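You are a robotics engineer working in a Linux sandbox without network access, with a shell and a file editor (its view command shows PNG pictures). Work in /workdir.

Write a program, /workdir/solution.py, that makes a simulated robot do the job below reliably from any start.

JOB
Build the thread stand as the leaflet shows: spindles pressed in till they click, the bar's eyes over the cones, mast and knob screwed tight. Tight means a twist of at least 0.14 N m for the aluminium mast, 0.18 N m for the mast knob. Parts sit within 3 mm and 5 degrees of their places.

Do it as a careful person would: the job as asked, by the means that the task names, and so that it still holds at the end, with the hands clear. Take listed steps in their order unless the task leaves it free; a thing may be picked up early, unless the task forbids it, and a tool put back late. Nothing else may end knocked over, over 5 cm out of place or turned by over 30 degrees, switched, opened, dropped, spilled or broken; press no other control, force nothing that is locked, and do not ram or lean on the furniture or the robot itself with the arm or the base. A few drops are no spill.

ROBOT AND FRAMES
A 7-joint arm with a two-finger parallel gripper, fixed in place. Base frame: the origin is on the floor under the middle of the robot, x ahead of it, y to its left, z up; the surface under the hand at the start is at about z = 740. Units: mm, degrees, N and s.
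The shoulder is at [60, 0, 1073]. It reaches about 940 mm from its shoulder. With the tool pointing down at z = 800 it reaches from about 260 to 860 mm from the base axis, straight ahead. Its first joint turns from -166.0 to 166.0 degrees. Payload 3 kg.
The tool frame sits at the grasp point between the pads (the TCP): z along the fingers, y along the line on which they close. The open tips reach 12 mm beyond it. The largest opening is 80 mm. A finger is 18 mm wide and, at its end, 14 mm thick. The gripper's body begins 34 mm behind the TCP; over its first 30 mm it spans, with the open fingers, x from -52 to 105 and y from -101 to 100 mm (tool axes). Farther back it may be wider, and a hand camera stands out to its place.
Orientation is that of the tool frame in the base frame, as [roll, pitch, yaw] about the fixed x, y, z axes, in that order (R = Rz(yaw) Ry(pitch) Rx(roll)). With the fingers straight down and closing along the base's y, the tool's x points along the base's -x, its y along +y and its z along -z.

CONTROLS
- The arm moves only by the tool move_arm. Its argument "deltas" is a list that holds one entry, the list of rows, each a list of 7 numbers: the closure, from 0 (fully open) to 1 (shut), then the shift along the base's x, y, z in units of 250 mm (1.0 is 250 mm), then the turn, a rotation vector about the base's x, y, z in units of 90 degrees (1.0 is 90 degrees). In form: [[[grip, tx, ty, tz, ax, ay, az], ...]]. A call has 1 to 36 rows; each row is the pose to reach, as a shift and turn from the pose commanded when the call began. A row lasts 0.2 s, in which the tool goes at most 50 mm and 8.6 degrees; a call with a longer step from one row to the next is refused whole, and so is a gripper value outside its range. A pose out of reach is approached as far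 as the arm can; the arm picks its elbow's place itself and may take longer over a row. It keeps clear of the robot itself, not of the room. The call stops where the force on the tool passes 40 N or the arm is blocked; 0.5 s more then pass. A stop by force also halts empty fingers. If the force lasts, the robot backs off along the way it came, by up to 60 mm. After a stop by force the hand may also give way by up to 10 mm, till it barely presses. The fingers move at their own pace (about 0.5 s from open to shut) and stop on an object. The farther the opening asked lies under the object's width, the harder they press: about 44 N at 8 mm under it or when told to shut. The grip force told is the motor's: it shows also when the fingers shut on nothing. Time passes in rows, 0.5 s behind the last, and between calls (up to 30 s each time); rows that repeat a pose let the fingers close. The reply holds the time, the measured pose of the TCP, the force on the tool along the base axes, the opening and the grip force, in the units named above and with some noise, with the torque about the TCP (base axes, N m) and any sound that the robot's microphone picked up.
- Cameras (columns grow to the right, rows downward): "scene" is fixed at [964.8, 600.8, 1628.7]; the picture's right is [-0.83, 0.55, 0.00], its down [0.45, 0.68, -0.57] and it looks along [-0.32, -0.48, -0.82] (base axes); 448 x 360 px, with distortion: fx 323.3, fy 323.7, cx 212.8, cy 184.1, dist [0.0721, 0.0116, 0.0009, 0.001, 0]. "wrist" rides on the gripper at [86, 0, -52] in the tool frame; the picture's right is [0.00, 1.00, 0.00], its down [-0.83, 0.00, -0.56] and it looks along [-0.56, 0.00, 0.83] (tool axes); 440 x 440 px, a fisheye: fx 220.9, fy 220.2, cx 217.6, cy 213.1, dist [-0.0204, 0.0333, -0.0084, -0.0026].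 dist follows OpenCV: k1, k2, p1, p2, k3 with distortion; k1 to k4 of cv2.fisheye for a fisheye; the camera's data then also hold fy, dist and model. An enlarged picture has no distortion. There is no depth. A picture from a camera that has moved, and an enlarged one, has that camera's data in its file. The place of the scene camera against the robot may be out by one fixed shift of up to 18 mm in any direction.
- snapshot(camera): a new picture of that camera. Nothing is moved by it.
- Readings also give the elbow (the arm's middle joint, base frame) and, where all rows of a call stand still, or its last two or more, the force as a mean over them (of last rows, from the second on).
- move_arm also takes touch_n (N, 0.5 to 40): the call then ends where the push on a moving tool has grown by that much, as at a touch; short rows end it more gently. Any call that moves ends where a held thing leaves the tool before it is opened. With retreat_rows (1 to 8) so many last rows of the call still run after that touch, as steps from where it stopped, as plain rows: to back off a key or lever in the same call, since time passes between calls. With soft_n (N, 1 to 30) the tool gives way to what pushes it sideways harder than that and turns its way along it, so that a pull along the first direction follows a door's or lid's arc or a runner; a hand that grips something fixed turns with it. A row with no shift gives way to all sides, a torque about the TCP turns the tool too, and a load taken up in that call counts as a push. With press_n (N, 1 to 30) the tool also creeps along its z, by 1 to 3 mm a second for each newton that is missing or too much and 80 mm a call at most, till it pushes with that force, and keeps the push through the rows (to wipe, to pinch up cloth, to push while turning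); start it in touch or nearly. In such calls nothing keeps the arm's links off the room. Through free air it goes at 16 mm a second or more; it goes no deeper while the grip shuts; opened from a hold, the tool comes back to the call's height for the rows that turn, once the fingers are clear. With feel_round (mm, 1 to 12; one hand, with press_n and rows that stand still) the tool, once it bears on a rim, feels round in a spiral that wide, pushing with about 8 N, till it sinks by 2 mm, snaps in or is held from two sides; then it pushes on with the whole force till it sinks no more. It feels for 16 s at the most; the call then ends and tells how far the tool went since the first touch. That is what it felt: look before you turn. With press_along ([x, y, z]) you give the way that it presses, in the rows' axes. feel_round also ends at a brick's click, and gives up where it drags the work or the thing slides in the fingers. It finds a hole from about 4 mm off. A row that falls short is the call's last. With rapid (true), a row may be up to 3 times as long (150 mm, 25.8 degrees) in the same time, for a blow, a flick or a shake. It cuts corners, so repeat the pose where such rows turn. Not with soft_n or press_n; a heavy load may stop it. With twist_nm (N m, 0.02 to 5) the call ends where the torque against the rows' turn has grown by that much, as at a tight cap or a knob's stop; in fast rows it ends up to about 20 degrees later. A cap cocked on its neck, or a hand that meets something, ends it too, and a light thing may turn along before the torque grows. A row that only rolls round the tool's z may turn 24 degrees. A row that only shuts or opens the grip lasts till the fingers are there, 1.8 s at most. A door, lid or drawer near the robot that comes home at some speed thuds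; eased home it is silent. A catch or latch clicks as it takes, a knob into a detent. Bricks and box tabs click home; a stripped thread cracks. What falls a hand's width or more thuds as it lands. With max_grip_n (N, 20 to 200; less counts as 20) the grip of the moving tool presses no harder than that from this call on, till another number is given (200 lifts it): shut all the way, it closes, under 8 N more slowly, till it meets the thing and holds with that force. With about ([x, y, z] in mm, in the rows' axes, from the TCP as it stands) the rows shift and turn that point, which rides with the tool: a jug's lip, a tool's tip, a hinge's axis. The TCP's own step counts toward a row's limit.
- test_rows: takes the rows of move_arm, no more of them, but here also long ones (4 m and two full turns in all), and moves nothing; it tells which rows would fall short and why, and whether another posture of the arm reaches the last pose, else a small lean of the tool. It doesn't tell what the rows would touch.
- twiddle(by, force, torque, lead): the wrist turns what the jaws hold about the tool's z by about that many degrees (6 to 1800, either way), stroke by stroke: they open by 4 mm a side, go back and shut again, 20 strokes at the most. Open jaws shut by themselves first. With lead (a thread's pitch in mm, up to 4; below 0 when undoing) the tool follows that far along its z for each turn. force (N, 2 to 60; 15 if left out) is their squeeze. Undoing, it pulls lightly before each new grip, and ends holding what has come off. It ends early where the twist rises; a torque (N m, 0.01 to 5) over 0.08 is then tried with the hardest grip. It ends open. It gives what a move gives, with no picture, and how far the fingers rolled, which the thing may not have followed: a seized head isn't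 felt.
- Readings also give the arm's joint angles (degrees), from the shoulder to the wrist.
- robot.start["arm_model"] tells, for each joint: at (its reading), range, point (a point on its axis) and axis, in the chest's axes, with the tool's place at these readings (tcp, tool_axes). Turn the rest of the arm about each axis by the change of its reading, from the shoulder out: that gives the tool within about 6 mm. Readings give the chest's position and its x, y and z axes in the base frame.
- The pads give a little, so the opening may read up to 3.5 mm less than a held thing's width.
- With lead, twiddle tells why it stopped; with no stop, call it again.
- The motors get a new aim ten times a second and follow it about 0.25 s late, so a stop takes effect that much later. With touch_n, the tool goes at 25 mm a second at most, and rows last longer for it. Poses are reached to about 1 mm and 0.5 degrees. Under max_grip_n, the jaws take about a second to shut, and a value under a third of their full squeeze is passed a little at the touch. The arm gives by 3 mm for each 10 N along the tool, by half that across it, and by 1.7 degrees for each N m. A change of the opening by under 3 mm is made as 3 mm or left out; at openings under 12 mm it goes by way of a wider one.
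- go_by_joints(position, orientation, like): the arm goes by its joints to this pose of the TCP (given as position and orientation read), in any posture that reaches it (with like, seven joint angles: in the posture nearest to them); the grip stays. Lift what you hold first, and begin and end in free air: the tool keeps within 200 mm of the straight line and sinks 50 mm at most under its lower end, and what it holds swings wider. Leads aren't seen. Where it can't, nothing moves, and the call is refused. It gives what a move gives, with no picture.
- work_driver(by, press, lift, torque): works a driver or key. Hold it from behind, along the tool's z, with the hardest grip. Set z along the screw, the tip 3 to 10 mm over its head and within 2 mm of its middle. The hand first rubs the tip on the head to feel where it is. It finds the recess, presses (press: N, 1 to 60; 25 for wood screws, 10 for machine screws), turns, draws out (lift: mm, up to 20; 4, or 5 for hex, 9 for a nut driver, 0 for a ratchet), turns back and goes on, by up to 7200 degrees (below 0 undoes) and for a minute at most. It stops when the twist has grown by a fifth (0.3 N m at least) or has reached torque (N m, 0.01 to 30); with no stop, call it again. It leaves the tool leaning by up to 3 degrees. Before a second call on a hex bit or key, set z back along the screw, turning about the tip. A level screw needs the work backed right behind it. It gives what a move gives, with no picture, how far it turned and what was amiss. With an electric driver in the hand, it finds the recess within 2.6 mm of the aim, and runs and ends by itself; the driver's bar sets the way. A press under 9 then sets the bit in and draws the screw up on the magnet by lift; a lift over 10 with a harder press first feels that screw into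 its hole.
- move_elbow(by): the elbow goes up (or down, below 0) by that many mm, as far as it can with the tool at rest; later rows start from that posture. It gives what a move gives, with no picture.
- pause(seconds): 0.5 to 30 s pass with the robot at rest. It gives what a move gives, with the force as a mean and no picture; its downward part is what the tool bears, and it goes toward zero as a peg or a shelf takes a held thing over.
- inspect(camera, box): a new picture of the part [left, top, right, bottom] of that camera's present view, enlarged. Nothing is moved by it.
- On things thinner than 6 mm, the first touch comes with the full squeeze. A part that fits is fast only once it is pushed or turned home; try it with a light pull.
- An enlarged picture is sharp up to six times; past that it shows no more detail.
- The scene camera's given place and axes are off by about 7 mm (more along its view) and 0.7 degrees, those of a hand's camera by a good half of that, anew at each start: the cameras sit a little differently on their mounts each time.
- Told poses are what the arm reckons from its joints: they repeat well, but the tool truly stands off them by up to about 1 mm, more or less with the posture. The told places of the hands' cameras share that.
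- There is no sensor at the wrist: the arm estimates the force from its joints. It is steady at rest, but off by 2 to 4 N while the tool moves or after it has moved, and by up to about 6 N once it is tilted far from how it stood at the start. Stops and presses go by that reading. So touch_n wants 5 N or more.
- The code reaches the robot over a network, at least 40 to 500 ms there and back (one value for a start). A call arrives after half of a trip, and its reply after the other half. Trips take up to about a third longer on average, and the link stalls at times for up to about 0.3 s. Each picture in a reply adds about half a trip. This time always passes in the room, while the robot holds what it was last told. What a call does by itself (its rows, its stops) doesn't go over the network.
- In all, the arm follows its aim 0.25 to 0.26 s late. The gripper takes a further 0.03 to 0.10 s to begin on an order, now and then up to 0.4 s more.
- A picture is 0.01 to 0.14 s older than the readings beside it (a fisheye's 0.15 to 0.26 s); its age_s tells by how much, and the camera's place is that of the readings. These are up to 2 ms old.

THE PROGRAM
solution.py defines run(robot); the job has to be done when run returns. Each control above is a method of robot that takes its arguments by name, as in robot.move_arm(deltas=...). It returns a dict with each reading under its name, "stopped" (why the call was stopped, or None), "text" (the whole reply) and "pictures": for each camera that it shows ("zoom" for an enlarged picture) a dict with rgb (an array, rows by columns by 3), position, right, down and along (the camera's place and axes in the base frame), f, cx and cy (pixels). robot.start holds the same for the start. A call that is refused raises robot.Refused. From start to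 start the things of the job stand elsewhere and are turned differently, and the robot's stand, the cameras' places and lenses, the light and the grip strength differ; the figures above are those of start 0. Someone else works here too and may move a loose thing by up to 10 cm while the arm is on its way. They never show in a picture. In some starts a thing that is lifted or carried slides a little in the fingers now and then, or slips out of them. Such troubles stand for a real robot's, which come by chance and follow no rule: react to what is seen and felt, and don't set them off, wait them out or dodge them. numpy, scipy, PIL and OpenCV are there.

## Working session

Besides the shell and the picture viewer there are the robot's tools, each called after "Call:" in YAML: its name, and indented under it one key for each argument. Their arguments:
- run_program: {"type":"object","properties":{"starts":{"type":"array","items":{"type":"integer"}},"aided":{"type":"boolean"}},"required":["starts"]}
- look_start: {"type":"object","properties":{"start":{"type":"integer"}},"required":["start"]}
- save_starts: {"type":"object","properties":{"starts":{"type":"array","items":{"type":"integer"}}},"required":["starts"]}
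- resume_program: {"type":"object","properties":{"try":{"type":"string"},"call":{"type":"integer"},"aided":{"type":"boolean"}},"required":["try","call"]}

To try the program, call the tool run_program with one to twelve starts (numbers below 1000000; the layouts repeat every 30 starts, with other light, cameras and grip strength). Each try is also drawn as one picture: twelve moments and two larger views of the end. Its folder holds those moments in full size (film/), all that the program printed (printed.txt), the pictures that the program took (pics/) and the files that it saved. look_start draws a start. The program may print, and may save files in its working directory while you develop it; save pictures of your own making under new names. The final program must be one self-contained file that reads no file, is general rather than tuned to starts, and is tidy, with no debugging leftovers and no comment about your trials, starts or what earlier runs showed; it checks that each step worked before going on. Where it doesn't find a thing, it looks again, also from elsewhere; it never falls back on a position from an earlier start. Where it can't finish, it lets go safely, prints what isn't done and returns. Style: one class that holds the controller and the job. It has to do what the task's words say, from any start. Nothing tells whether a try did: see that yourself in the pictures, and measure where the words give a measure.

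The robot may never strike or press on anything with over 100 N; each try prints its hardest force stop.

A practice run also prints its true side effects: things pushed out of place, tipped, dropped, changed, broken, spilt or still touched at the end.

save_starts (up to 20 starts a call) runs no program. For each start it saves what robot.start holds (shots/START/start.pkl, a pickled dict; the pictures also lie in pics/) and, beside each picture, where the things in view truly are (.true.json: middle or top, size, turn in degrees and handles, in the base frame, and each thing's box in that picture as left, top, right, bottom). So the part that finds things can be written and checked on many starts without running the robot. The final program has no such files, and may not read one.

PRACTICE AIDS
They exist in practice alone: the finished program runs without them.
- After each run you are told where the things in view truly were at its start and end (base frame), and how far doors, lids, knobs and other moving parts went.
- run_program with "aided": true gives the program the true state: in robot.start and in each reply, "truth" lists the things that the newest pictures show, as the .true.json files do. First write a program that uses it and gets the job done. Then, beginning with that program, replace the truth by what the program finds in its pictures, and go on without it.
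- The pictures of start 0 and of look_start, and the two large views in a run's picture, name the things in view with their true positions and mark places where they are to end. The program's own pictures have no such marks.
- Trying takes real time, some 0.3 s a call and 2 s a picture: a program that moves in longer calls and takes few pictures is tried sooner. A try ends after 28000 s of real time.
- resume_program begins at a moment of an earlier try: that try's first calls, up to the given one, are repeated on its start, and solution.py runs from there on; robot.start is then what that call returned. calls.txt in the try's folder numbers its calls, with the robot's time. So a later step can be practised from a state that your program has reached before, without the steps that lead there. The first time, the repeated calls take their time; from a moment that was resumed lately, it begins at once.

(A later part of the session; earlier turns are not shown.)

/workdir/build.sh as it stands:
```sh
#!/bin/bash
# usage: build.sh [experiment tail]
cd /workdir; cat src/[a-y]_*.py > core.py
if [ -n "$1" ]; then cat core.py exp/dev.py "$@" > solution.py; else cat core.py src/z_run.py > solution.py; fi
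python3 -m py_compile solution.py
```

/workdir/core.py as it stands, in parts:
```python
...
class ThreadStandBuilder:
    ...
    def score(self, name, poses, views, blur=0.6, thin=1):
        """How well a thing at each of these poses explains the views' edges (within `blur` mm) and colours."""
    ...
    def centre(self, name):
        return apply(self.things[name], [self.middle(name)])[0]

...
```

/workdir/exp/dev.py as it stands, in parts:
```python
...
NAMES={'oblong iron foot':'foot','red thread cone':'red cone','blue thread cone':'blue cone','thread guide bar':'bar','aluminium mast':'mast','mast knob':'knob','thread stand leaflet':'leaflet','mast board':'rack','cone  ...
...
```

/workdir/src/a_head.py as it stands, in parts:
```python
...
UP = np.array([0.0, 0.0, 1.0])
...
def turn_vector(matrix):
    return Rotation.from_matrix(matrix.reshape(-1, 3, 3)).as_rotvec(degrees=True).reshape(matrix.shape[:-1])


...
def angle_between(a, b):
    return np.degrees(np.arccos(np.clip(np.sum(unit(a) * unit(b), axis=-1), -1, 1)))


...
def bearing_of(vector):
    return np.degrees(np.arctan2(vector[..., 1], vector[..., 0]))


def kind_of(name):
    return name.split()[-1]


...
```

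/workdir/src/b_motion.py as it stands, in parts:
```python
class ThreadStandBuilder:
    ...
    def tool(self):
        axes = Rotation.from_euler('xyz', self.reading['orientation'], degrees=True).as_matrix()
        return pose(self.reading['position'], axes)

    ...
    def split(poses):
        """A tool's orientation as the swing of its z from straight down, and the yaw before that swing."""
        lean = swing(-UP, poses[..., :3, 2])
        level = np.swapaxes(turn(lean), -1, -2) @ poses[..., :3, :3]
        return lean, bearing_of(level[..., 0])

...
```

```bash
cd /workdir && cat src/e_find.py src/f_plan.py
```

```text
    # ------------------------------------------------------------------ finding things

    def centre(self, name):
        return apply(self.things[name], [self.middle(name)])[0]

    def picture_of(self, name):
        return self.close_up(self.centre(name), 1.15 * np.ptp(self.bounds(kind_of(name)), axis=0).max() + 35)

    def overview(self, bearing, radius=640.0):
        """A wide picture, looking straight down."""
        axes = tool_axes(bearing, 34.0)
        self.travel(pose(yawed(bearing) @ (radius, 0, TABLE + 450) - axes @ CAMERA_AT, axes))
        return self.close_up(yawed(bearing) @ (radius + 60, 0, TABLE), 640)

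    def find(self, name, views):
        """Looks for a thing in these views: first at its last place, then everywhere."""
        if name in self.things:
            slack = FREE_SLACK if name in SEATS else FLAT_SLACK
            where = self.climb(name, self.things[name][None], views, slack)[0]
            if self.score(name, where[None], views, 2.0)[0] > FOUND + 0.1:
                self.things[name] = where
                return True
        where, score = self.search(name, views)
        if score > FOUND:
            self.things[name] = where
        return score > FOUND

    def find_work(self):
        """Finds the leaflet and the foot, beginning where the scene camera is aimed."""
        scene = self.lenses['scene']
        aim = scene['eye'] + scene['axes'][2] * (TABLE - scene['eye'][2]) / scene['axes'][2, 2]
        for aside in (0, 30, -30, 60, -60):
            views = [self.overview(bearing_of(aim) + aside), self.snapshot()]
            self.find('leaflet', views)
            if self.find('foot', views):
                self.things.pop('leaflet', None)
                return views[1]
        raise Setback('the foot is not found')

    def find_boards(self, views):
        """Finds the two boards. The rack is the one, and lies the way round, that shows its parts."""
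        boards = [self.things.pop(name) for name in [n for n in ('tray', 'other tray') if self.find(n, views)]]
        ways = [(i, board @ pose(axes=yawed(flip))) for i, board in enumerate(boards) for flip in (0.0, 180.0)]
        scores = [sum(self.score(name, (rack @ pose(place))[None], views, 4.0)[0] for name, place in ON_RACK.items())
                  for _, rack in ways]
        if max(scores, default=0) > FOUND:
            index, self.things['rack'] = ways[np.argmax(scores)]
            self.things.update({name: self.things['rack'] @ pose(place) for name, place in ON_RACK.items()})
            del boards[index]
        self.things.update(zip(('tray', 'other tray'), boards))

    def survey(self):
        """Looks down on the work from several sides and finds all that is not yet built."""
        views = [] if 'foot' in self.things else [self.find_work()]
        bearing = bearing_of(self.centre('foot'))
        for stations in (((23, 640), (0, 640), (-23, 640)), ((-40, 560), (-12, 740), (12, 740), (40, 560))):
            views += [self.overview(bearing + aside, radius) for aside, radius in stations]
            found = [self.find('leaflet', views)]
            self.overviews = [view for view in views if not view['model']]
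            if 'rack' not in self.things:
                self.find_boards(self.overviews)
            found += [self.find(name, self.overviews) for name in ('foot', *SEATS) if name not in (*self.built, self.held)
                      and not (kind_of(name) in ('spindle', 'mast') and name in self.things)]
            if all(found):
                break
        if 'leaflet' not in self.things or 'mast' not in self.things and not self.calibrated:
            raise Setback('the tall things are not found')
        self.floor = TABLE
        self.move_built()

    def calibrate(self):
        """Looks at the foot from all round, which gives both its place and how the hand camera is mounted."""
        views, seen_at = [], []
        for _ in range(8):
            self.go_to_view(self.centre('foot'), 'foot', views, tilts=(-15, 0, 34), yaw_apart=80)
            view = self.close_up(self.centre('foot'), 210)
            where = self.climb('foot', self.things['foot'][None], [view], 1.5 * FLAT_SLACK, blur=5.0, tries=200)[0]
            where = self.fit('foot', where, [view], FLAT_SLACK)
            if self.score('foot', where[None], [view])[0] < FOUND:
                break
            views.append(view)
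            seen_at.append(where)
            if len(views) == 5:
                where = self.fit('foot', where, views, FLAT_SLACK, seen_at=seen_at)
                where = self.fit('foot', where, views + self.overviews, FLAT_SLACK, seen_at=[where] * 5 + [
                    self.climb('foot', where[None], [view], FLAT_SLACK)[0] for view in self.overviews])
                if min(self.score('foot', where[None], [view])[0] for view in views) < FOUND:
                    break
                self.things['foot'], self.calibrated = where, True
                for name in self.things.keys() - {'foot', *ON_RACK}:
                    slack = FREE_SLACK if name in SEATS else FLAT_SLACK
                    self.things[name] = self.climb(name, self.things[name][None], self.overviews, slack)[0]
                return
        self.camera_error = np.zeros(6)
        raise Setback('the foot does not show where it was')

    def move_built(self):
        self.things.update({name: self.seat(name) for name in self.built})

    def refine(self, name, views):
        """Fits a thing's pose to close views. Tells whether each of them shows it there."""
        starts, slack = self.things[name][None], FREE_SLACK if name in SEATS else FLAT_SLACK
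        if name == 'knob':
            starts = np.array([starts[0], starts[0] @ pose(2 * self.middle(name), np.diag([1.0, -1, -1]))])
        starts = self.climb(name, np.repeat(starts, 3, axis=0), views, slack, blur=2.5)
        where = self.fit(name, starts[0], views, slack)
        if min(self.score(name, where[None], [view])[0] for view in views) < FOUND:
            return False
        if angle_between(where[:3, 2], UP) < (8 if name == 'knob' else 3.5):
            where = self.nudged(name, where, np.r_[0, 0, 0, swing(where[:3, 2], UP)])
        self.things[name] = where
        self.move_built()
        return True

    def measure(self, name):
        """Looks at a thing from two sides. Gives the views, or None if it is not at its last place."""
        views = []
        for _ in range(2):
            self.go_to_view(self.centre(name), name, views, 215 + self.middle(name)[2] * 0.8)
            views.append(self.picture_of(name))
            if not self.refine(name, views):
                return None
        return views

    def locate(self, name):
        """Measures a thing, and searches for it if it has been moved."""
        for _ in range(3):
            views = self.measure(name) if name in self.things else None
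            if views:
                return views
            if name != 'foot':
                self.things.pop(name, None)
            self.survey()
        raise Setback(f'the {name} is not found')

    # ------------------------------------------------------------------ choosing grips

    def seat(self, name):
        return self.things['foot'] @ pose(SEATS[name])

    def world_at(self, name):
        """The things as they will stand when a part's turn has come."""
        earlier = itertools.takewhile(lambda other: other != name, SEATS)
        return {**self.things, **{other: self.seat(other) for other in earlier}}

    def best_tool(self, name, where, in_hand, rise, things):
        """The best tool pose for holding a part at a pose, to be reached straight down from `rise` mm higher.

        Gives its merit and the pose, or None.
        """
        yaws = np.arange(0, 360, 5.0 if kind_of(name) in TURNED else 180.0)
        tools = where @ pose(axes=yawed(yaws)) @ np.linalg.inv(in_hand)
        tools = tools[tools[:, 2, 2] < 0.05]
        opening, merit = self.opening_for(name, in_hand), np.zeros(len(tools))
        things = {**things, name: where}
        for height in (0, 6, *np.linspace(0, rise, 2 + int(rise / 30))[1:]):
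            if not len(tools):
                return None
            raised = shifted(tools, UP * height)
            joints, room = self.postures(raised) if height in (0, rise) else (None, np.full(len(tools), 20))
            gap = self.clearance(raised, joints, opening, things=things, cap=10.0)
            merit = merit + (gap + np.minimum(room, 20) / 4) * (1 if height in (0, 6) else 1 / (1 + int(rise / 30)))
            if height == 0:
                merit -= np.abs(joints[:, 6] - self.joints[6]) / 120
            good = (gap > (1.2 if height == 0 else 2.5)) & (room > 5)
            tools, merit = tools[good], merit[good]
        return (merit.max(), tools[merit.argmax()]) if len(tools) else None

    def grips(self, name, where, things):
        """The ways to pick a part up, the straight ones first, as (merit, tool pose, the part in the hand)."""
        points = HANDLING[kind_of(name)].points
        for tilt, (rank, (x, z)), side in itertools.product(GRIP_TILTS, enumerate(points), (1.0, -1.0)):
            if (tilt or side > 0) and abs(tilt - angle_between(where[:3, 2], UP)) < 70:
                in_hand = np.linalg.inv(pose((x, 0, z), tool_axes(0.0, side * tilt)))
                best = self.best_tool(name, where, in_hand, 2 * HOVER, things)
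                if best:
                    yield best[0] - 2 * rank - tilt / 6 - 6 * (tilt > 0), best[1], in_hand

    def seat_tool(self, name, in_hand, things):
        """The best tool pose for taking a part down to its seat, with its merit."""
        handling = HANDLING[kind_of(name)]
        rise = handling.entry - handling.low + HOVER
        return self.best_tool(name, shifted(self.seat(name), UP * handling.low), in_hand, rise, things)

    def direct_grip(self, name, where, things):
        """The best grip that serves both to pick a part up and to seat it, or None."""
        options = []
        for merit, tool, in_hand in self.grips(name, where, things):
            at_seat = self.seat_tool(name, in_hand, things)
            if at_seat:
                options.append((merit + at_seat[0], tool, in_hand))
                if len(options) >= 8 or options[-1][0] > 72:
                    break
        return max(options, key=lambda option: option[0], default=None)

    def free_poses(self, name):
        """Poses at which a part could be put down, clear of all else: upright and near ones first."""
        kind, things = kind_of(name), self.world_at(name)
        grid = np.array(list(itertools.product(np.arange(-800, 800, 25.0), repeat=2)))
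        places = np.c_[grid, np.full(len(grid), TABLE)][np.abs(np.hypot(*grid.T) - 630) < 150]
        places = places[self.colour_share(self.overviews, places, list(COLOURS).index('mat'), 35.0) > 0.8]
        if 'tray' in things:
            places = np.vstack([places, apply(things['tray'], [(x, y, BOARD) for x in (-50, 0, 50) for y in (-35, 0, 35)])])
        room = np.full(len(places), 130.0)
        for other, where in (*things.items(), *self.things.items()):
            if other not in (name, 'tray'):
                room = np.minimum(room, distance_to(kind_of(other), apply(np.linalg.inv(where), places + 10 * UP)))
        merit = room - 0.15 * np.linalg.norm(places - self.centre(name), axis=1)
        chosen = []
        for i in np.argsort(-merit):
            if len(chosen) < 8 and room[i] > 65 and all(np.linalg.norm(places[i] - other) > 60 for other in chosen):
                chosen.append(places[i])
        for tilt, height in RESTS[kind][kind in ('spindle', 'mast'):2]:
            for place in chosen:
                for yaw in (0,) if kind in TURNED and tilt == 0 else (180, 135, 225, 90, 270):
                    axes = yawed(bearing_of(place) + yaw) @ turn([0.0, tilt, 0])
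                    yield pose(place + height * UP - axes @ self.middle(name), axes)

    def parking(self, name, in_hands):
        """A pose to put a part down at from where it can be seated, and which of these grips gets it there."""
        for where in self.free_poses(name):
            for index, in_hand in enumerate(in_hands):
                best = self.best_tool(name, where, in_hand, 2 * HOVER, self.things)
                if best:
                    held, self.held = self.held, None
                    good = self.direct_grip(name, where, self.world_at(name))
                    self.held = held
                    if good:
                        return index, best[1]
                    break
        return None
```

```bash
cd /workdir && cat src/g_handle.py src/h_job.py src/z_run.py exp/dev.py; ls exp tmp runs
```

```text
    # ------------------------------------------------------------------ handling parts

    def rise(self, height):
        self.follow(self.line(self.tool, shifted(self.tool, height * UP), step=15.0))

    def holding(self):
        return self.held is not None and self.opening > 4

    def take(self, name, tool, in_hand, views=()):
        """Comes straight down on a part and grips it. With the views it was measured in, it looks once more."""
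        self.set_opening(self.opening_for(name, in_hand))
        self.travel(shifted(tool, 2 * HOVER * UP))
        self.lift_elbow()
        if views:
            planned, before = tool, self.things[name]
            seen = self.refine(name, [*views, self.picture_of(name)])
            tool = self.things[name] @ np.linalg.inv(before) @ tool
            if not seen or not near(planned, tool, 4, 10):
                raise Setback(f'the {name} has been moved')
        self.settle_on(shifted(tool, 2 * HOVER * UP))
        self.slide(tool, step=5.0, touch_n=10)
        if not near(self.tool, tool, 2.5, 2):
            raise Setback(f'the fingers met something at the {name}')
        self.set_opening(0)
        if not -7 < self.opening - self.width_in(name, in_hand) < 4:
            raise Setback(f'the {name} is not in the fingers')
        self.held, self.in_hand = name, in_hand

    def let_go(self, height=2 * HOVER):
        name, self.held = self.held, None
        self.set_opening(self.opening_for(name, self.in_hand))
        self.rise(height)

    def check_hold(self):
        """Looks at the held part, and takes note if it has shifted in the fingers."""
        name, tool = self.held, self.tool
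        if not self.holding():
            raise Setback(f'the {name} has slipped out')
        views, expected = [self.picture_of(name)], tool @ self.in_hand
        along = self.fit(name, expected, views, (0, 0, 2, 0, 0, 0), tool)
        free = self.climb(name, np.array([expected] * 4), views, HELD_SLACK, tool)[0]
        free = self.fit(name, free, views, HELD_SLACK, tool)
        scores = [self.score(name, where[None], views, 0.3)[0] for where in (along, free)]
        centred = kind_of(name) in TURNED and scores[0] > 0.85 * scores[1]
        if max(scores) < 0.6 * FOUND:
            raise Setback(f'the {name} does not show in the hand')
        self.in_hand = np.linalg.inv(tool) @ (along if centred else free)

    def check_foot(self):
        """Sees whether the foot stands where it did, if enough of it shows from here."""
        view = self.close_up(self.centre('foot'), 230)
        shown = self.edge_matches('foot', self.things['foot'], view, 1.0)
        if shown and len(shown[0]) > 0.3 * len(flat_look('foot')[0]) and not self.refine('foot', [view]):
            self.locate('foot')

    def bring(self, name):
        """Carries the held part over its seat. Gives the tool's pose for taking it down there."""
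        handling = HANDLING[kind_of(name)]
        for _ in range(4):
            best = self.seat_tool(name, self.in_hand, self.things)
            if best is None:
                self.put_aside()
                raise Setback(f'the {name} needs another grip')
            on_foot = np.linalg.inv(self.things['foot']) @ best[1] @ self.in_hand
            hover = shifted(best[1], (handling.entry - handling.low + HOVER) * UP)
            self.travel(hover)
            self.lift_elbow()
            self.check_foot()
            self.check_hold()
            goal = self.things['foot'] @ on_foot @ np.linalg.inv(self.in_hand)
            if near(goal, best[1], 4, 4) and near(self.tool, hover, 3, 3):
                return goal
        raise Setback(f'the {name} does not keep still in the hand')

    def lower(self, name, goal):
        """Takes the held part down into its fit; where it lands on the rim, it tries round about."""
        handling = HANDLING[kind_of(name)]
        depth = handling.entry - handling.low
        asides = [np.zeros(3), *ring(0, 0, 0, handling.play, 6)[:, :3], *ring(0, 0, 0, 1.9 * handling.play, 9)[:, :3]]
        for aside in asides:
            above = shifted(goal, aside + (depth + 5) * UP)
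            self.follow(above[None] if near(self.tool, above, 15, 5) else self.line(self.tool, above, step=15.0))
            self.settle_on(above)
            self.slide(shifted(goal, aside - 4 * UP), step=2.0 if depth < 20 else 3.5, touch_n=10)
            if not self.holding():
                raise Setback(f'the {name} has slipped out')
            if self.tool[2, 3] - goal[2, 3] + handling.low < handling.inside:
                return
            self.rise(max(0, above[2, 3] - self.tool[2, 3]))
        raise Setback(f'the {name} does not go into its place')

    def grip_in_line(self, name):
        """Takes a part that stands in its fit anew, if the tool is not in line with it."""
        if angle_between(self.tool[:3, 2], -UP) < 2.5 and np.hypot(*(self.tool - self.seat(name))[:2, 3]) < 2.5:
            return
        handling = HANDLING[kind_of(name)]
        self.let_go()
        self.things[name] = shifted(self.seat(name), handling.low * UP)
        in_hand = np.linalg.inv(pose((0, 0, handling.points[0][1]), tool_axes(0.0)))
        best = self.best_tool(name, self.things[name], in_hand, 2 * HOVER, self.things)
        if best is None:
            raise Setback(f'the {name} cannot be taken from above')
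        self.take(name, best[1], in_hand)

    def press_home(self, name):
        """Pushes the held spindle down till it clicks."""
        self.heard, start = '', self.tool
        for force in (22, 30, 36):
            self.slide(shifted(self.tool, -0.4 * force * UP), step=1.0, touch_n=force)
            self.slide(pose(np.r_[start[:2, 3], self.tool[2, 3] + 0.5], start[:3, :3]))
            if 'snap' in self.heard or 'click' in self.heard:
                return
        self.let_go()
        raise Setback(f'the {name} has not clicked')

    def screw_tight(self, name):
        """Turns the held part down its thread till the twist is reached."""
        torque, pitch = THREADS[name]
        end = self.tool[2, 3] - HANDLING[name].low
        self.held = None
        for _ in range(5):
            stopped = self.call('twiddle', by=1800, force=20, torque=torque, lead=pitch)['stopped'] or ''
            if 'twist' in stopped or self.tool[2, 3] < end - 3:
                break
        tight = 'twist' in stopped and abs(self.tool[2, 3] - end) < 2
        self.set_opening(self.opening_for(name, self.in_hand))
        self.rise(2 * HOVER)
        if not tight:
            raise Setback(f'the {name} has not come tight')

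    def put_aside(self):
        """Puts the held part down at a free place, from where it can be taken and seated."""
        parking = self.parking(self.held, [self.in_hand])
        if parking is None:
            raise Setback(f'there is no place for the {self.held}')
        self.put_down(parking[1])

    def put_down(self, tool):
        where = tool @ self.in_hand
        self.travel(shifted(tool, HOVER * UP))
        self.check_hold()
        tool = where @ np.linalg.inv(self.in_hand)
        self.follow(self.line(self.tool, shifted(tool, 12 * UP), step=15.0))
        self.slide(shifted(tool, -3 * UP), step=2.0, touch_n=8)
        self.let_go()

    def set_aside(self, name, views):
        """Moves a part to a better place, if it can be picked up. Tells whether it did."""
        grips = sorted(self.grips(name, self.things[name], self.things), key=lambda grip: -grip[0])
        parking = self.parking(name, [in_hand for _, _, in_hand in grips[:8]])
        if parking is None:
            return False
        self.take(name, *grips[parking[0]][1:], views)
        self.rise(2 * HOVER)
        self.put_down(parking[1])
        return True

    def choose_grip(self, name):
        """A grip that will seat the part at its turn, and the views of it.

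        Where there is none, the part is moved first, or else what is in the way.
        """
        for _ in range(4):
            views = self.locate(name)
            grip = self.direct_grip(name, self.things[name], self.world_at(name))
            if grip:
                return *grip[1:], views
            if not self.set_aside(name, views):
                others = [other for other in SEATS if other in self.things and other not in (name, *self.built)
                          and kind_of(other) not in ('spindle', 'mast')]
                others.sort(key=lambda other: np.linalg.norm(self.centre(other) - self.centre(name)))
                if not any(self.set_aside(other, self.locate(other)) for other in others[:2]):
                    break
        raise Setback(f'the {name} cannot be gripped')

    # ------------------------------------------------------------------ the job

    def off_seat(self, name):
        """How far a part is seen from its seat, in mm and degrees, or None if it is not seen there."""
        built, self.built = self.built, [other for other in self.built if other != name]
        self.things[name] = seat = self.seat(name)
        try:
            if not self.measure(name):
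                return None
        finally:
            self.built = built
        miss = np.linalg.inv(seat) @ self.things[name]
        angle = angle_between(miss[:3, 2], UP)
        if name == 'bar':
            angle = max(angle, abs((bearing_of(miss[:3, 0]) + 90) % 180 - 90))
        return np.linalg.norm(apply(miss, [self.middle(name)]) - self.middle(name)), angle

    def mount(self, name):
        """One step of the leaflet."""
        kind = kind_of(name)
        if self.held != name:
            self.take(name, *self.choose_grip(name))
            self.rise(2 * HOVER)
        self.lower(name, self.bring(name))
        if name in THREADS:
            self.grip_in_line(name)
            return self.screw_tight(name)
        if kind == 'spindle':
            self.press_home(name)
            return self.let_go()
        self.let_go(HANDLING[kind].entry - HANDLING[kind].low + HOVER)
        miss = self.off_seat(name)
        if miss is None or miss[0] > 2.8 or miss[1] > 3.5:
            raise Setback(f'the {name} does not sit in its place')

    def prepare(self):
        self.survey()
        self.calibrate()

    def make_ready(self, name):
        """Moves a part now if the half-built stand would leave no way to take it to its seat."""
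        if self.held:
            self.put_aside()
        if name in self.things and not self.direct_grip(name, self.things[name], self.world_at(name)):
            self.choose_grip(name)

    def recover(self):
        """Gets the hand free after a setback. A part that is still held stays in it."""
        if self.held and not self.holding():
            del self.things[self.held]
            self.held = None
        if not self.held and self.opening < 60:
            self.set_opening(self.opening + 10)
        if self.clearance(self.tool[None], load=self.load_points())[0] < 15 and self.floor == TABLE:
            self.slide(shifted(self.tool, 2 * HOVER * UP), step=5.0, touch_n=20)

    def attempt(self, step, *arguments, tries=5):
        """Runs a step, and again after each setback. Tells whether it worked."""
        for _ in range(tries):
            try:
                step(*arguments)
                return True
            except (Setback, self.robot.Refused) as setback:
                print(f'Setback: {setback}.')
                self.recover()
        return False

    def finish(self):
        if self.held:
            self.put_aside()
        self.overview(bearing_of(self.centre('foot')))

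    def run(self):
        if self.attempt(self.prepare):
            for name in SEATS:
                self.attempt(self.make_ready, name, tries=2)
            for name in SEATS:
                if not self.attempt(self.mount, name):
                    break
                self.built.append(name)
                self.move_built()
            self.attempt(self.finish, tries=2)
        left = [name for name in SEATS if name not in self.built]
        print('Not done: ' + ', '.join(left) + '.' if left else 'The thread stand is built.')


def run(robot):
    ThreadStandBuilder(robot).run()


import pickle, time
from PIL import Image
np.set_printoptions(precision=2, suppress=True, linewidth=170)
class Dev(ThreadStandBuilder):
    verbose = True
    n = 0
    def call(self, control, **a):
        r = super().call(control, **a)
        self.n += 1
        if self.verbose and 'position' in r:
            known = ('clock', 'position', 'orientation', 'force', 'wrist_torque', 'gripper_width', 'finger_force', 'joint angles', 'elbow', 'chest', 'mean force', 'joints allow')
            extra = [l for l in r['text'].splitlines() if not l.startswith(known)]
            print(f"  #{self.n} {control} { {k: v for k, v in a.items() if k != 'deltas'} or ''} p{r['position']} F{r.get('mean force', r['force'])} T{r['wrist_torque']} w{r['gripper_width']} g{r['finger_force']}", *extra)
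        return r
    def truth(self):
        return self.call('snapshot', camera='scene')['truth']
    def shot(self, name, P=None, size=100, camera='wrist'):
        if P is None:
            pic = self.call('snapshot', camera=camera)['pictures'][camera]
        else:
            c = self.robot.start['pictures'][camera]
            if camera == 'wrist':
                l = (np.array(P) - self.tool[:3, 3]) @ self.tool[:3, :3] - CAMERA_AT
                v = np.array([l[1], l @ [-0.8265, 0, -0.5629], l @ CAMERA_ALONG]); r = np.hypot(v[0], v[1]) + 1e-9
                uv = v[:2] / r * np.arctan2(r, v[2])
            else:
                l = np.array(P) - c['position']; v = np.array([l @ c['right'], l @ c['down'], l @ c['along']]); uv = v[:2] / v[2]
            u = uv * c['f'] + (c['cx'], c['cy']); h = size / 2 / np.linalg.norm(v) * c['f']
            H, W = c['rgb'].shape[:2]
            pic = self.call('inspect', camera=camera, box=[int(max(0, u[0] - h)), int(max(0, u[1] - h)), int(min(W, u[0] + h)), int(min(H, u[1] + h))])['pictures']['zoom']
        d = dict(pic); d['tool'] = self.tool; d['w'] = self.opening
        pickle.dump(d, open(name + '.pkl', 'wb')); Image.fromarray(pic['rgb']).save(name + '.png')
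NAMES={'oblong iron foot':'foot','red thread cone':'red cone','blue thread cone':'blue cone','thread guide bar':'bar','aluminium mast':'mast','mast knob':'knob','thread stand leaflet':'leaflet','mast board':'rack','cone board':'tray','wooden spindle':'spindle','cone holder':'holder'}
def truth_poses(tr):
    out={}
    for t in tr:
        n=NAMES.get(t['name'])
        if not n: continue
        R=yawed(float(t['yaw'])); c=np.array(t['centre']); h=t['size'][2]
        if n in('spindle','holder'):
            if any(k.endswith(n) and np.linalg.norm(apply(v,[[0,0,h/2]])[0]-c)<8 for k,v in out.items()): continue
            n=('second ' if 'first '+n in out else 'first ')+n
        out[n]=pose(c-R@[0,96.5 if n=='leaflet' else 0,h/2],R)
    return out
exp:
dev.py
e1.py
e2.py
e3.py
e4.py
w0.py

runs:
001_start0
003_start2
004_start0
005_start0
006_start0
007_start0
008_start0
009_start0
010_start1
010_start4
010_start7
011_start10
011_start12
011_start15
011_start18
011_start19
011_start3
011_start6
011_start8
011_start9

tmp:
a.png
a_bar.png
a_cone.png
a_holder.png
a_knob.png
a_mast.png
a_spindle.png
b.png
c.png
cal.pkl
cal.py
col.py
cols.pkl
grid.py
ik.py
o1
o2
off.py
p0.png
p1.png
p2.png
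p3.png
p4.png
p5.png
prof.py
prof2.py
s
show.py
t1.py
t2.py
t3.py
t4.py
t5.py
t6.py
t7.py
v1.py
v2.py
w1.pkl
w10.pkl
w12.pkl
w15.pkl
w18.pkl
w19.pkl
w3.pkl
w4.pkl
w6.pkl
w7.pkl
w8.pkl
w9.pkl
x.npy
```

```bash
cd /workdir && cat > exp/job.py <<'EOF'


class Job(Dev):
    true = {}
    raw = []
    saved = []
    def call(self, control, **a):
        r = super().call(control, **a)
        if 'truth' in r and r.get('pictures'):
            self.raw = r['truth']
        if 'position' not in r and self.verbose:
            print(f'  #{self.n} {control}')
        return r
    def err(self, name):
        if name not in self.things: return 'unknown'
        c = self.centre(name); k = kind_of(name)
        cands = [t for t in self.raw if kind_of(NAMES.get(t['name'], '?')) == k and (k != 'cone' or NAMES[t['name']] == name)]
        s = f'at {c} tilt {angle_between(self.things[name][:3, 2], UP):.1f} yaw {bearing_of(self.things[name][:3, 0]):.1f}'
        if not cands: return s
        t = min(cands, key=lambda t: np.linalg.norm(c - t['centre']))
        return s + f" err {c - t['centre']} true yaw {t['yaw']}"
    def say(self, *a):
        print(f"[{self.reading['clock']:.0f}s cpu {time.process_time():.0f}]", *a)
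    def refine(self, name, views):
        ok = super().refine(name, views)
        self.say('refine', name, ok, [round(float(self.score(name, self.things[name][None], [v])[0]), 2) for v in views], self.err(name))
        self.keep('refine', name, views)
        return ok
    def keep(self, what, name, views):
        self.saved.append(dict(what=what, name=name, n=self.n, things=dict(self.things), error=self.camera_error.copy(), truth=self.raw, held=self.held, in_hand=self.in_hand, tool=self.tool, joints=self.joints, built=list(self.built),
                               views=[{k: (v if k != 'maps' else {}) for k, v in view.items()} for view in views]))
    def picture_of(self, name):
        self.last = super().picture_of(name)
        return self.last
    def check_hold(self):
        before = self.in_hand.copy()
        try:
            super().check_hold()
        finally:
            d = self.in_hand @ np.linalg.inv(before)
            self.things[self.held] = self.tool @ self.in_hand
            self.say('check_hold', self.held, 'shift', d[:3, 3], 'turn', turn_vector(d[:3, :3]), 'score', round(float(self.score(self.held, self.things[self.held][None], [self.last], 0.3)[0]), 2), self.err(self.held))
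            self.keep('hold', self.held, [self.last])
    def survey(self):
        super().survey()
        for n in self.things: self.say('survey', n, self.err(n) if n not in ('leaflet',) else self.things[n][:3, 3])
        self.keep('survey', None, self.overviews)
    def calibrate(self):
        super().calibrate()
        self.say('calibrated', self.camera_error, self.err('foot'))
        self.keep('calibrated', None, [])
    def take(self, name, tool, in_hand, views=()):
        g = np.linalg.inv(in_hand)
        self.say('take', name, 'point', g[:3, 3], 'tilt', round(float(angle_between(g[:3, 2], -UP)), 1), 'tool', tool[:3, 3], 'lean', self.split(tool))
        super().take(name, tool, in_hand, views)
    def mount(self, name):
        self.say('MOUNT', name)
        super().mount(name)
    def make_ready(self, name):
        self.say('make_ready', name)
        super().make_ready(name)
    def lower(self, name, goal):
        self.say('lower', name, goal[:3, 3], self.split(goal), 'foot', self.err('foot'))
        super().lower(name, goal)
    def off_seat(self, name):
        r = super().off_seat(name)
        self.say('off_seat', name, r)
        return r
    def put_down(self, tool):
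        self.say('put_down', self.held, (tool @ self.in_hand)[:3, 3])
        super().put_down(tool)


def run(robot):
    job = Job(robot)
    try:
        job.run()
    finally:
        job.say('END')
        pickle.dump(dict(saved=job.saved, start={k: v for k, v in robot.start.items()}), open('log.pkl', 'wb'))
EOF
./build.sh exp/job.py && echo ok
```

```text
ok
```

Call:
run_program:
  starts: [0]
  aided: true

```text
start 0: the program ran to its end; ended at 1242 s after 508 calls; force stops 0; side effects: none; picture: runs/012_start0/film.png
truly, at the start (base frame, mm): oblong iron foot middle [787.0, 142.0, 757.0], turned 111.0 degrees; cone holder middle [571.0, -214.0, 756.0], turned -118.0 degrees; red thread cone middle [582.0, -11.0, 792.0], turned 85.0 degrees; cone holder middle [760.0, -62.0, 764.0], turned 90.0 degrees; blue thread cone middle [764.0, -191.0, 800.0], turned 62.0 degrees; thread guide bar middle [766.0, 387.0, 760.0], turned 92.0 degrees; wooden spindle middle [678.0, 339.0, 800.0], turned 92.0 degrees; wooden spindle middle [676.0, 399.0, 800.0], turned 92.0 degrees; aluminium mast middle [673.0, 470.0, 844.0], turned 92.0 degrees; mast knob middle [603.0, 406.0, 748.0], turned 163.0 degrees; thread stand leaflet middle [424.0, 90.0, 873.0], turned 92.0 degrees
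truly, at the end (base frame, mm): oblong iron foot middle [787.0, 142.0, 757.0], turned 111.0 degrees; cone holder middle [571.0, -214.0, 756.0], turned -118.0 degrees; red thread cone middle [676.0, 25.0, 792.0], turned 91.0 degrees; cone holder middle [760.0, -62.0, 764.0], turned 90.0 degrees; blue thread cone middle [764.0, -191.0, 800.0], turned 62.0 degrees; thread guide bar middle [766.0, 387.0, 760.0], turned 92.0 degrees; wooden spindle middle [807.0, 88.0, 809.0], turned 78.0 degrees; wooden spindle middle [766.0, 196.0, 809.0], turned 76.0 degrees; aluminium mast middle [676.0, 116.0, 758.0], turned 106.0 degrees; mast knob middle [603.0, 406.0, 748.0], turned 163.0 degrees; thread stand leaflet middle [424.0, 90.0, 873.0], turned 92.0 degrees; cone board middle [715.0, -110.0, 744.0], turned 90.0 degrees
tilt 0.0 yaw -97.7 err [-0.3   0.04 -0.45] true yaw 91.0
  #488 move_arm  p[659.3, -31.5, 952.3] F[0.1, -0.8, -0.8] T[-0.05, -0.12, 0.02] w55.1 g0.1
  #489 inspect
[1193s cpu 242] refine red cone True [0.67, 0.69] at [675.42  24.92 791.96] tilt 0.0 yaw -97.7 err [ 0.42 -0.08 -0.04] true yaw 91.0
[1193s cpu 251] take red cone point [ 0. -0. 86.] tilt 0.0 tool [675.42  24.92 825.46] lean (array([ 0., -0.,  0.]), np.float64(-97.697200104384))
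  #490 move_arm  p[659.2, -31.6, 952.2] F[-0.08, -0.92, -0.72] T[-0.01, -0.14, 0.01] w55.1 g0.1
  #491 move_arm  p[675.4, 24.5, 875.6] F[-1.0, -0.9, 0.4] T[-0.06, -0.24, 0.14] w55.1 g0.1
  #492 inspect
[1207s cpu 252] refine red cone True [0.68, 0.69, 0.65] at [675.46  24.93 791.95] tilt 0.0 yaw -97.7 err [ 0.46 -0.07 -0.05] true yaw 91.0
  #493 move_arm  p[675.5, 24.5, 875.6] F[-0.97, -0.82, 0.53] T[-0.08, -0.24, 0.14] w55.1 g0.0
  #494 move_arm  p[675.5, 24.5, 875.6] F[-0.97, -0.82, 0.53] T[-0.06, -0.24, 0.13] w55.1 g0.0
  #495 move_arm  p[675.7, 25.2, 875.7] F[-0.82, -0.06, -0.22] T[-0.11, -0.16, 0.09] w55.1 g0.0
  #496 move_arm {'touch_n': 10} p[675.0, 25.1, 825.3] F[-0.6, 0.6, 1.8] T[-0.18, -0.1, 0.18] w55.1 g0.1
  #497 move_arm  p[675.0, 25.0, 825.4] F[-0.6, 0.67, 1.68] T[-0.18, -0.11, 0.2] w40.0 g43.9
  #498 move_arm  p[675.2, 24.6, 874.8] F[-0.6, 0.3, -3.1] T[-0.12, -0.17, -0.03] w40.0 g44.5
[1222s cpu 252] put_down red cone [675.  25. 740.]
  #499 move_arm  p[675.4, 25.3, 851.4] F[-0.5, -0.3, 0.0] T[-0.03, -0.15, 0.11] w40.0 g44.2
  #500 inspect
[1224s cpu 252] check_hold red cone shift [-0.    0.   -0.07] turn [ 0.  0. -0.] score 0.51 at [675.41  25.36 817.97] tilt 0.1 yaw -97.7 err [ 0.41  0.36 -0.03] true yaw 91.0
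  #501 move_arm  p[674.1, 25.0, 837.6] F[-0.5, -0.4, -0.9] T[0.11, -0.06, 0.22] w40.0 g44.1
  #502 move_arm {'touch_n': 8} p[676.2, 24.9, 825.6] F[-1.7, -0.7, 4.2] T[-0.02, 0.21, 0.17] w40.0 g43.7
  #503 move_arm  p[676.2, 24.9, 825.5] F[-0.17, -0.25, 0.37] T[-0.1, 0.03, 0.16] w55.1 g0.1
  #504 move_arm  p[675.2, 25.3, 873.2] F[-0.9, 1.0, -2.9] T[-0.2, -0.19, -0.03] w55.1 g0.1
Setback: the mast cannot be gripped.
  #505 move_arm  p[675.2, 25.3, 873.1] F[-0.78, 0.92, -2.85] T[-0.21, -0.18, -0.03] w65.2 g0.0
  #506 move_arm  p[588.9, 105.3, 1096.9] F[-1.8, -0.3, -0.2] T[-0.15, -0.23, 0.0] w65.2 g0.1
  #507 move_arm  p[588.5, 105.2, 1098.6] F[-1.0, -0.3, -1.4] T[0.04, -0.18, 0.02] w65.2 g0.0
  #508 inspect
Not done: mast, first holder, second holder, red cone, blue cone, bar, knob.
[1242s cpu 252] END
```

```bash
cd /workdir; grep -v '^  #' runs/012_start0/printed.txt | cut -c1-220 | head -90
```

```text
[25s cpu 12] survey foot at [785.53 139.01 757.5 ] tilt 0.0 yaw 111.1 err [-1.47 -2.99  0.5 ] true yaw 111.0
[25s cpu 12] survey leaflet [519.35  92.88 740.  ]
[25s cpu 12] survey rack at [719.21 407.75 754.  ] tilt 0.0 yaw 92.5
[25s cpu 12] survey first spindle at [677.36 335.82 800.5 ] tilt 0.0 yaw 92.5 err [-0.64 -3.18  0.5 ] true yaw 92.0
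[25s cpu 12] survey second spindle at [674.7  395.76 800.5 ] tilt 0.0 yaw 92.5 err [-1.3  -3.24  0.5 ] true yaw 92.0
[25s cpu 12] survey mast at [671.5  467.69 844.  ] tilt 0.0 yaw 92.5 err [-1.5  -2.31  0.  ] true yaw 92.0
[25s cpu 12] survey bar at [765.63 385.22 759.7 ] tilt 0.6 yaw 92.5 err [-0.37 -1.78 -0.3 ] true yaw 92.0
[25s cpu 12] survey tray at [ 713.77 -111.63  744.  ] tilt 0.0 yaw 90.0 err [-1.23 -1.63  0.  ] true yaw 90.0
[25s cpu 12] survey first holder at [ 569.93 -213.8   758.85] tilt 1.1 yaw 0.0 err [-1.07  0.2   2.85] true yaw -118.0
[25s cpu 12] survey second holder at [758.35 -62.91 766.34] tilt 0.6 yaw -0.0 err [-1.65 -0.91  2.34] true yaw 90.0
[25s cpu 12] survey red cone at [580.62 -11.52 795.13] tilt 1.0 yaw 0.0 err [-1.38 -0.52  3.13] true yaw 85.0
[25s cpu 12] survey blue cone at [ 762.27 -191.74  805.24] tilt 1.5 yaw 0.0 err [-1.73 -0.74  5.24] true yaw 62.0
[25s cpu 12] survey knob at [602.1  404.63 747.65] tilt 5.4 yaw -0.3 err [-0.9  -1.37 -0.35] true yaw 163.0
[68s cpu 16] calibrated [ 2.16  2.3   1.37  0.34 -0.15  0.11] at [786.68 141.26 757.5 ] tilt 0.0 yaw 110.9 err [-0.32 -0.74  0.5 ] true yaw 111.0
[68s cpu 16] make_ready first spindle
[68s cpu 16] make_ready second spindle
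[68s cpu 17] make_ready mast
[68s cpu 17] make_ready first holder
[68s cpu 17] make_ready second holder
[68s cpu 18] make_ready red cone
[68s cpu 18] make_ready blue cone
[68s cpu 18] make_ready bar
[68s cpu 19] make_ready knob
[68s cpu 22] MOUNT first spindle
[79s cpu 23] refine first spindle True [0.62] at [677.72 336.9  799.46] tilt 0.0 yaw 92.5 err [-0.28 -2.1  -0.54] true yaw 92.0
[84s cpu 23] refine first spindle True [0.65, 0.53] at [678.78 337.95 800.34] tilt 0.0 yaw 92.5 err [ 0.78 -1.05  0.34] true yaw 92.0
[84s cpu 24] take first spindle point [ 0. -0. 85.] tilt 0.0 tool [678.78 337.95 832.84] lean (array([-0., -0.,  0.]), np.float64(-32.54775346834625))
[91s cpu 24] refine first spindle True [0.65, 0.52, 0.54] at [678.87 338.06 800.44] tilt 0.0 yaw 92.5 err [ 0.87 -0.94  0.44] true yaw 92.0
[110s cpu 25] refine foot True [0.56] at [787.05 141.22 757.5 ] tilt 0.0 yaw 111.0 err [ 0.05 -0.78  0.5 ] true yaw 111.0
[110s cpu 25] check_hold first spindle shift [-0.86 -0.61 -0.25] turn [-0.12  0.32  0.01] score 0.55 at [807.33  87.7  847.75] tilt 0.7 yaw -48.8 err [ 0.33 -0.3  -0.25] true yaw 77.0
[110s cpu 25] lower first spindle [807.91  86.01 842.04] (array([ 0.32,  0.11, -0.  ]), np.float64(-49.02158446400772)) foot at [787.05 141.22 757.5 ] tilt 0.0 yaw 111.0 err [ 0.05 -0.78  0.5 ] true yaw 111.0
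[138s cpu 25] MOUNT second spindle
[142s cpu 26] refine second spindle True [0.54] at [676.04 398.06 800.33] tilt 0.0 yaw 92.6 err [ 0.04 -0.94  0.33] true yaw 92.0
[146s cpu 26] refine second spindle True [0.54, 0.65] at [676.12 398.01 800.03] tilt 0.0 yaw 92.6 err [ 0.12 -0.99  0.03] true yaw 92.0
[146s cpu 27] take second spindle point [ 0. -0. 85.] tilt 0.0 tool [676.12 398.01 832.53] lean (array([ 0., -0.,  0.]), np.float64(-42.422779173831536))
[154s cpu 27] refine second spindle True [0.53, 0.64, 0.55] at [676.26 398.09 800.14] tilt 0.0 yaw 92.6 err [ 0.26 -0.91  0.14] true yaw 92.0
[172s cpu 28] refine foot True [0.61] at [787.25 141.23 757.5 ] tilt 0.0 yaw 110.9 err [ 0.25 -0.77  0.5 ] true yaw 111.0
[172s cpu 28] check_hold second spindle shift [ 0.   -0.    0.13] turn [-0. -0.  0.] score 0.56 at [765.97 196.61 847.57] tilt 0.2 yaw -59.1 err [-0.03 -0.39 -0.43] true yaw 76.0
[172s cpu 28] lower second spindle [766.58 195.43 842.43] (array([-0., -0.,  0.]), np.float64(-59.122165630248055)) foot at [787.25 141.23 757.5 ] tilt 0.0 yaw 110.9 err [ 0.25 -0.77  0.5 ] true yaw 111.0
[194s cpu 28] MOUNT mast
[198s cpu 28] refine mast True [0.31] at [670.65 471.68 836.71] tilt 0.0 yaw 92.5 err [-2.35  1.68 -7.29] true yaw 92.0
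[204s cpu 29] refine mast True [0.06, 0.37] at [674.99 471.78 844.01] tilt 0.0 yaw 92.6 err [1.99 1.78 0.01] true yaw 92.0
[204s cpu 29] take mast point [  0.  -0. 168.] tilt 0.0 tool [674.99 471.78 916.01] lean (array([ 0., -0.,  0.]), np.float64(-132.42308313391177))
[209s cpu 30] refine mast True [0.33, 0.41, 0.41] at [673.28 470.08 843.85] tilt 0.0 yaw 92.6 err [ 0.28  0.08 -0.15] true yaw 92.0
[231s cpu 30] refine foot True [0.68] at [787.2  141.23 757.5 ] tilt 0.0 yaw 111.0 err [ 0.2  -0.77  0.5 ] true yaw 111.0
[231s cpu 31] check_hold mast shift [-2.6  -0.28  1.23] turn [ 0.03 -1.48  0.01] score 0.45 at [792.3  142.78 894.8 ] tilt 1.6 yaw -159.2 err [ 4.3   0.78 -0.2 ] true yaw 66.0
[231s cpu 31] lower mast [784.7  140.57 936.3 ] (array([-0.51,  1.39,  0.  ]), np.float64(-159.02083287652724)) foot at [787.2  141.23 757.5 ] tilt 0.0 yaw 111.0 err [ 0.2  -0.77  0.5 ] true yaw 111.0
[384s cpu 31] take mast point [  0.  -0. 168.] tilt 0.0 tool [787.2  141.23 935.  ] lean (array([ 0., -0.,  0.]), np.float64(-154.02766627833762))
Setback: the mast is not in the fingers.
[403s cpu 31] MOUNT mast
[406s cpu 32] refine mast False [0.0] at [787.2  141.23 863.  ] tilt 0.0 yaw 111.0 err [111.2   25.23 105.  ] true yaw 106.0
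[422s cpu 36] survey foot at [787.21 140.95 757.5 ] tilt 0.0 yaw 111.1 err [ 0.21 -1.05  0.5 ] true yaw 111.0
[422s cpu 36] survey leaflet [520.78  92.62 740.  ]
[422s cpu 36] survey rack at [720.   409.42 754.  ] tilt 0.0 yaw 92.5
[422s cpu 36] survey first spindle at [808.07  86.84 808.5 ] tilt 0.0 yaw 111.1 err [ 1.07 -1.16 -0.5 ] true yaw 78.0
[422s cpu 36] survey second spindle at [766.34 195.07 808.5 ] tilt 0.0 yaw 111.1 err [ 0.34 -0.93 -0.5 ] true yaw 76.0
[422s cpu 36] survey bar at [766.73 386.63 759.97] tilt 1.2 yaw 92.0 err [ 0.73 -0.37 -0.03] true yaw 92.0
[422s cpu 36] survey tray at [ 715.68 -110.23  744.  ] tilt 0.0 yaw 90.2 err [ 0.68 -0.23  0.  ] true yaw 90.0
[422s cpu 36] survey first holder at [ 571.98 -213.54  757.44] tilt 1.3 yaw 0.1 err [0.98 0.46 1.44] true yaw -118.0
[422s cpu 36] survey second holder at [761.09 -62.02 764.69] tilt 0.9 yaw -0.1 err [ 1.09 -0.02  0.69] true yaw 90.0
[422s cpu 36] survey red cone at [582.1  -11.45 792.32] tilt 0.4 yaw -0.0 err [ 0.1  -0.45  0.32] true yaw 85.0
[422s cpu 36] survey blue cone at [ 765.13 -190.94  801.13] tilt 0.8 yaw 0.0 err [1.13 0.06 1.13] true yaw 62.0
[422s cpu 36] survey knob at [603.45 405.12 749.47] tilt 15.6 yaw -0.5 err [ 0.45 -0.88  1.47] true yaw 163.0
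[422s cpu 36] survey mast at [673.71 121.23 750.03] tilt 90.8 yaw 14.4 err [-2.29  5.23 -7.97] true yaw 106.0
[430s cpu 36] refine mast True [0.56] at [675.04 116.52 746.55] tilt 84.2 yaw -165.0 err [ -0.96   0.52 -11.45] true yaw 106.0
[437s cpu 37] refine mast True [0.5, 0.41] at [674.49 116.37 746.28] tilt 90.3 yaw 8.0 err [ -1.51   0.37 -11.72] true yaw 106.0
[445s cpu 42] refine red cone True [0.7] at [582.23 -10.56 791.05] tilt 0.0 yaw -0.0 err [ 0.23  0.44 -0.95] true yaw 85.0
[450s cpu 43] refine red cone True [0.64, 0.78] at [581.8  -11.67 792.49] tilt 0.0 yaw -0.1 err [-0.2  -0.67  0.49] true yaw 85.0
[450s cpu 50] take red cone point [ 0. -0. 86.] tilt 0.0 tool [581.8  -11.67 825.99] lean (array([ 0., -0.,  0.]), np.float64(-10.052655712896305))
[464s cpu 51] refine red cone False [0.64, 0.78, 0.0] at [581.8  -11.67 792.49] tilt 0.0 yaw -0.1 err [-14.2   68.33   0.49] true yaw 84.0
Setback: the red cone has been moved.
[466s cpu 51] MOUNT mast
[469s cpu 51] refine mast True [0.6] at [672.73 115.18 746.48] tilt 88.5 yaw -167.4 err [ -3.27  -0.82 -11.52] true yaw 106.0
[476s cpu 52] refine mast True [0.59, 0.42] at [673.88 115.46 746.46] tilt 85.8 yaw -167.0 err [ -2.12  -0.54 -11.54] true yaw 106.0
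[485s cpu 57] refine red cone False [0.0] at [581.8  -11.67 792.49] tilt 0.0 yaw -0.1 err [-14.2   68.33   0.49] true yaw 84.0
[500s cpu 58] survey foot at [787.1 141.5 757.5] tilt 0.0 yaw 110.8 err [ 0.1 -0.5  0.5] true yaw 111.0
[500s cpu 58] survey leaflet [520.85  93.38 740.  ]
[500s cpu 58] survey rack at [720.   409.42 754.  ] tilt 0.0 yaw 92.5
[500s cpu 58] survey first spindle at [807.71  87.28 808.5 ] tilt 0.0 yaw 110.8 err [ 0.71 -0.72 -0.5 ] true yaw 78.0
[500s cpu 58] survey second spindle at [766.48 195.71 808.5 ] tilt 0.0 yaw 110.8 err [ 0.48 -0.29 -0.5 ] true yaw 76.0
[500s cpu 58] survey bar at [766.35 386.16 760.52] tilt 2.0 yaw 92.6 err [ 0.35 -0.84  0.52] true yaw 92.0
[500s cpu 58] survey tray at [ 715.68 -110.23  744.  ] tilt 0.0 yaw 90.2 err [ 0.68 -0.23  0.  ] true yaw 90.0
[500s cpu 58] survey first holder at [ 571.73 -213.47  757.2 ] tilt 1.0 yaw 0.0 err [0.73 0.53 1.2 ] true yaw -118.0
[500s cpu 58] survey second holder at [760.75 -62.36 764.29] tilt 1.1 yaw -0.1 err [ 0.75 -0.36  0.29] true yaw 90.0
[500s cpu 58] survey blue cone at [ 764.33 -191.19  801.71] tilt 0.3 yaw 0.0 err [ 0.33 -0.19  1.71] true yaw 62.0
[500s cpu 58] survey knob at [603.28 405.33 749.73] tilt 14.5 yaw -0.7 err [ 0.28 -0.67  1.73] true yaw 163.0
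[500s cpu 58] survey mast at [673.88 115.46 746.46] tilt 85.8 yaw -167.0 err [ -2.12  -0.54 -11.54] true yaw 106.0
[500s cpu 58] survey red cone at [596.2  -79.58 790.52] tilt 0.8 yaw -0.0 err [ 0.2   0.42 -1.48] true yaw 84.0
[505s cpu 59] refine red cone True [0.73] at [595.53 -79.92 791.26] tilt 0.0 yaw -0.0 err [-0.47  0.08 -0.74] true yaw 84.0
[512s cpu 59] refine red cone True [0.69, 0.68] at [595.83 -79.99 791.86] tilt 0.0 yaw -0.0 err [-0.17  0.01 -0.14] true yaw 84.0
```

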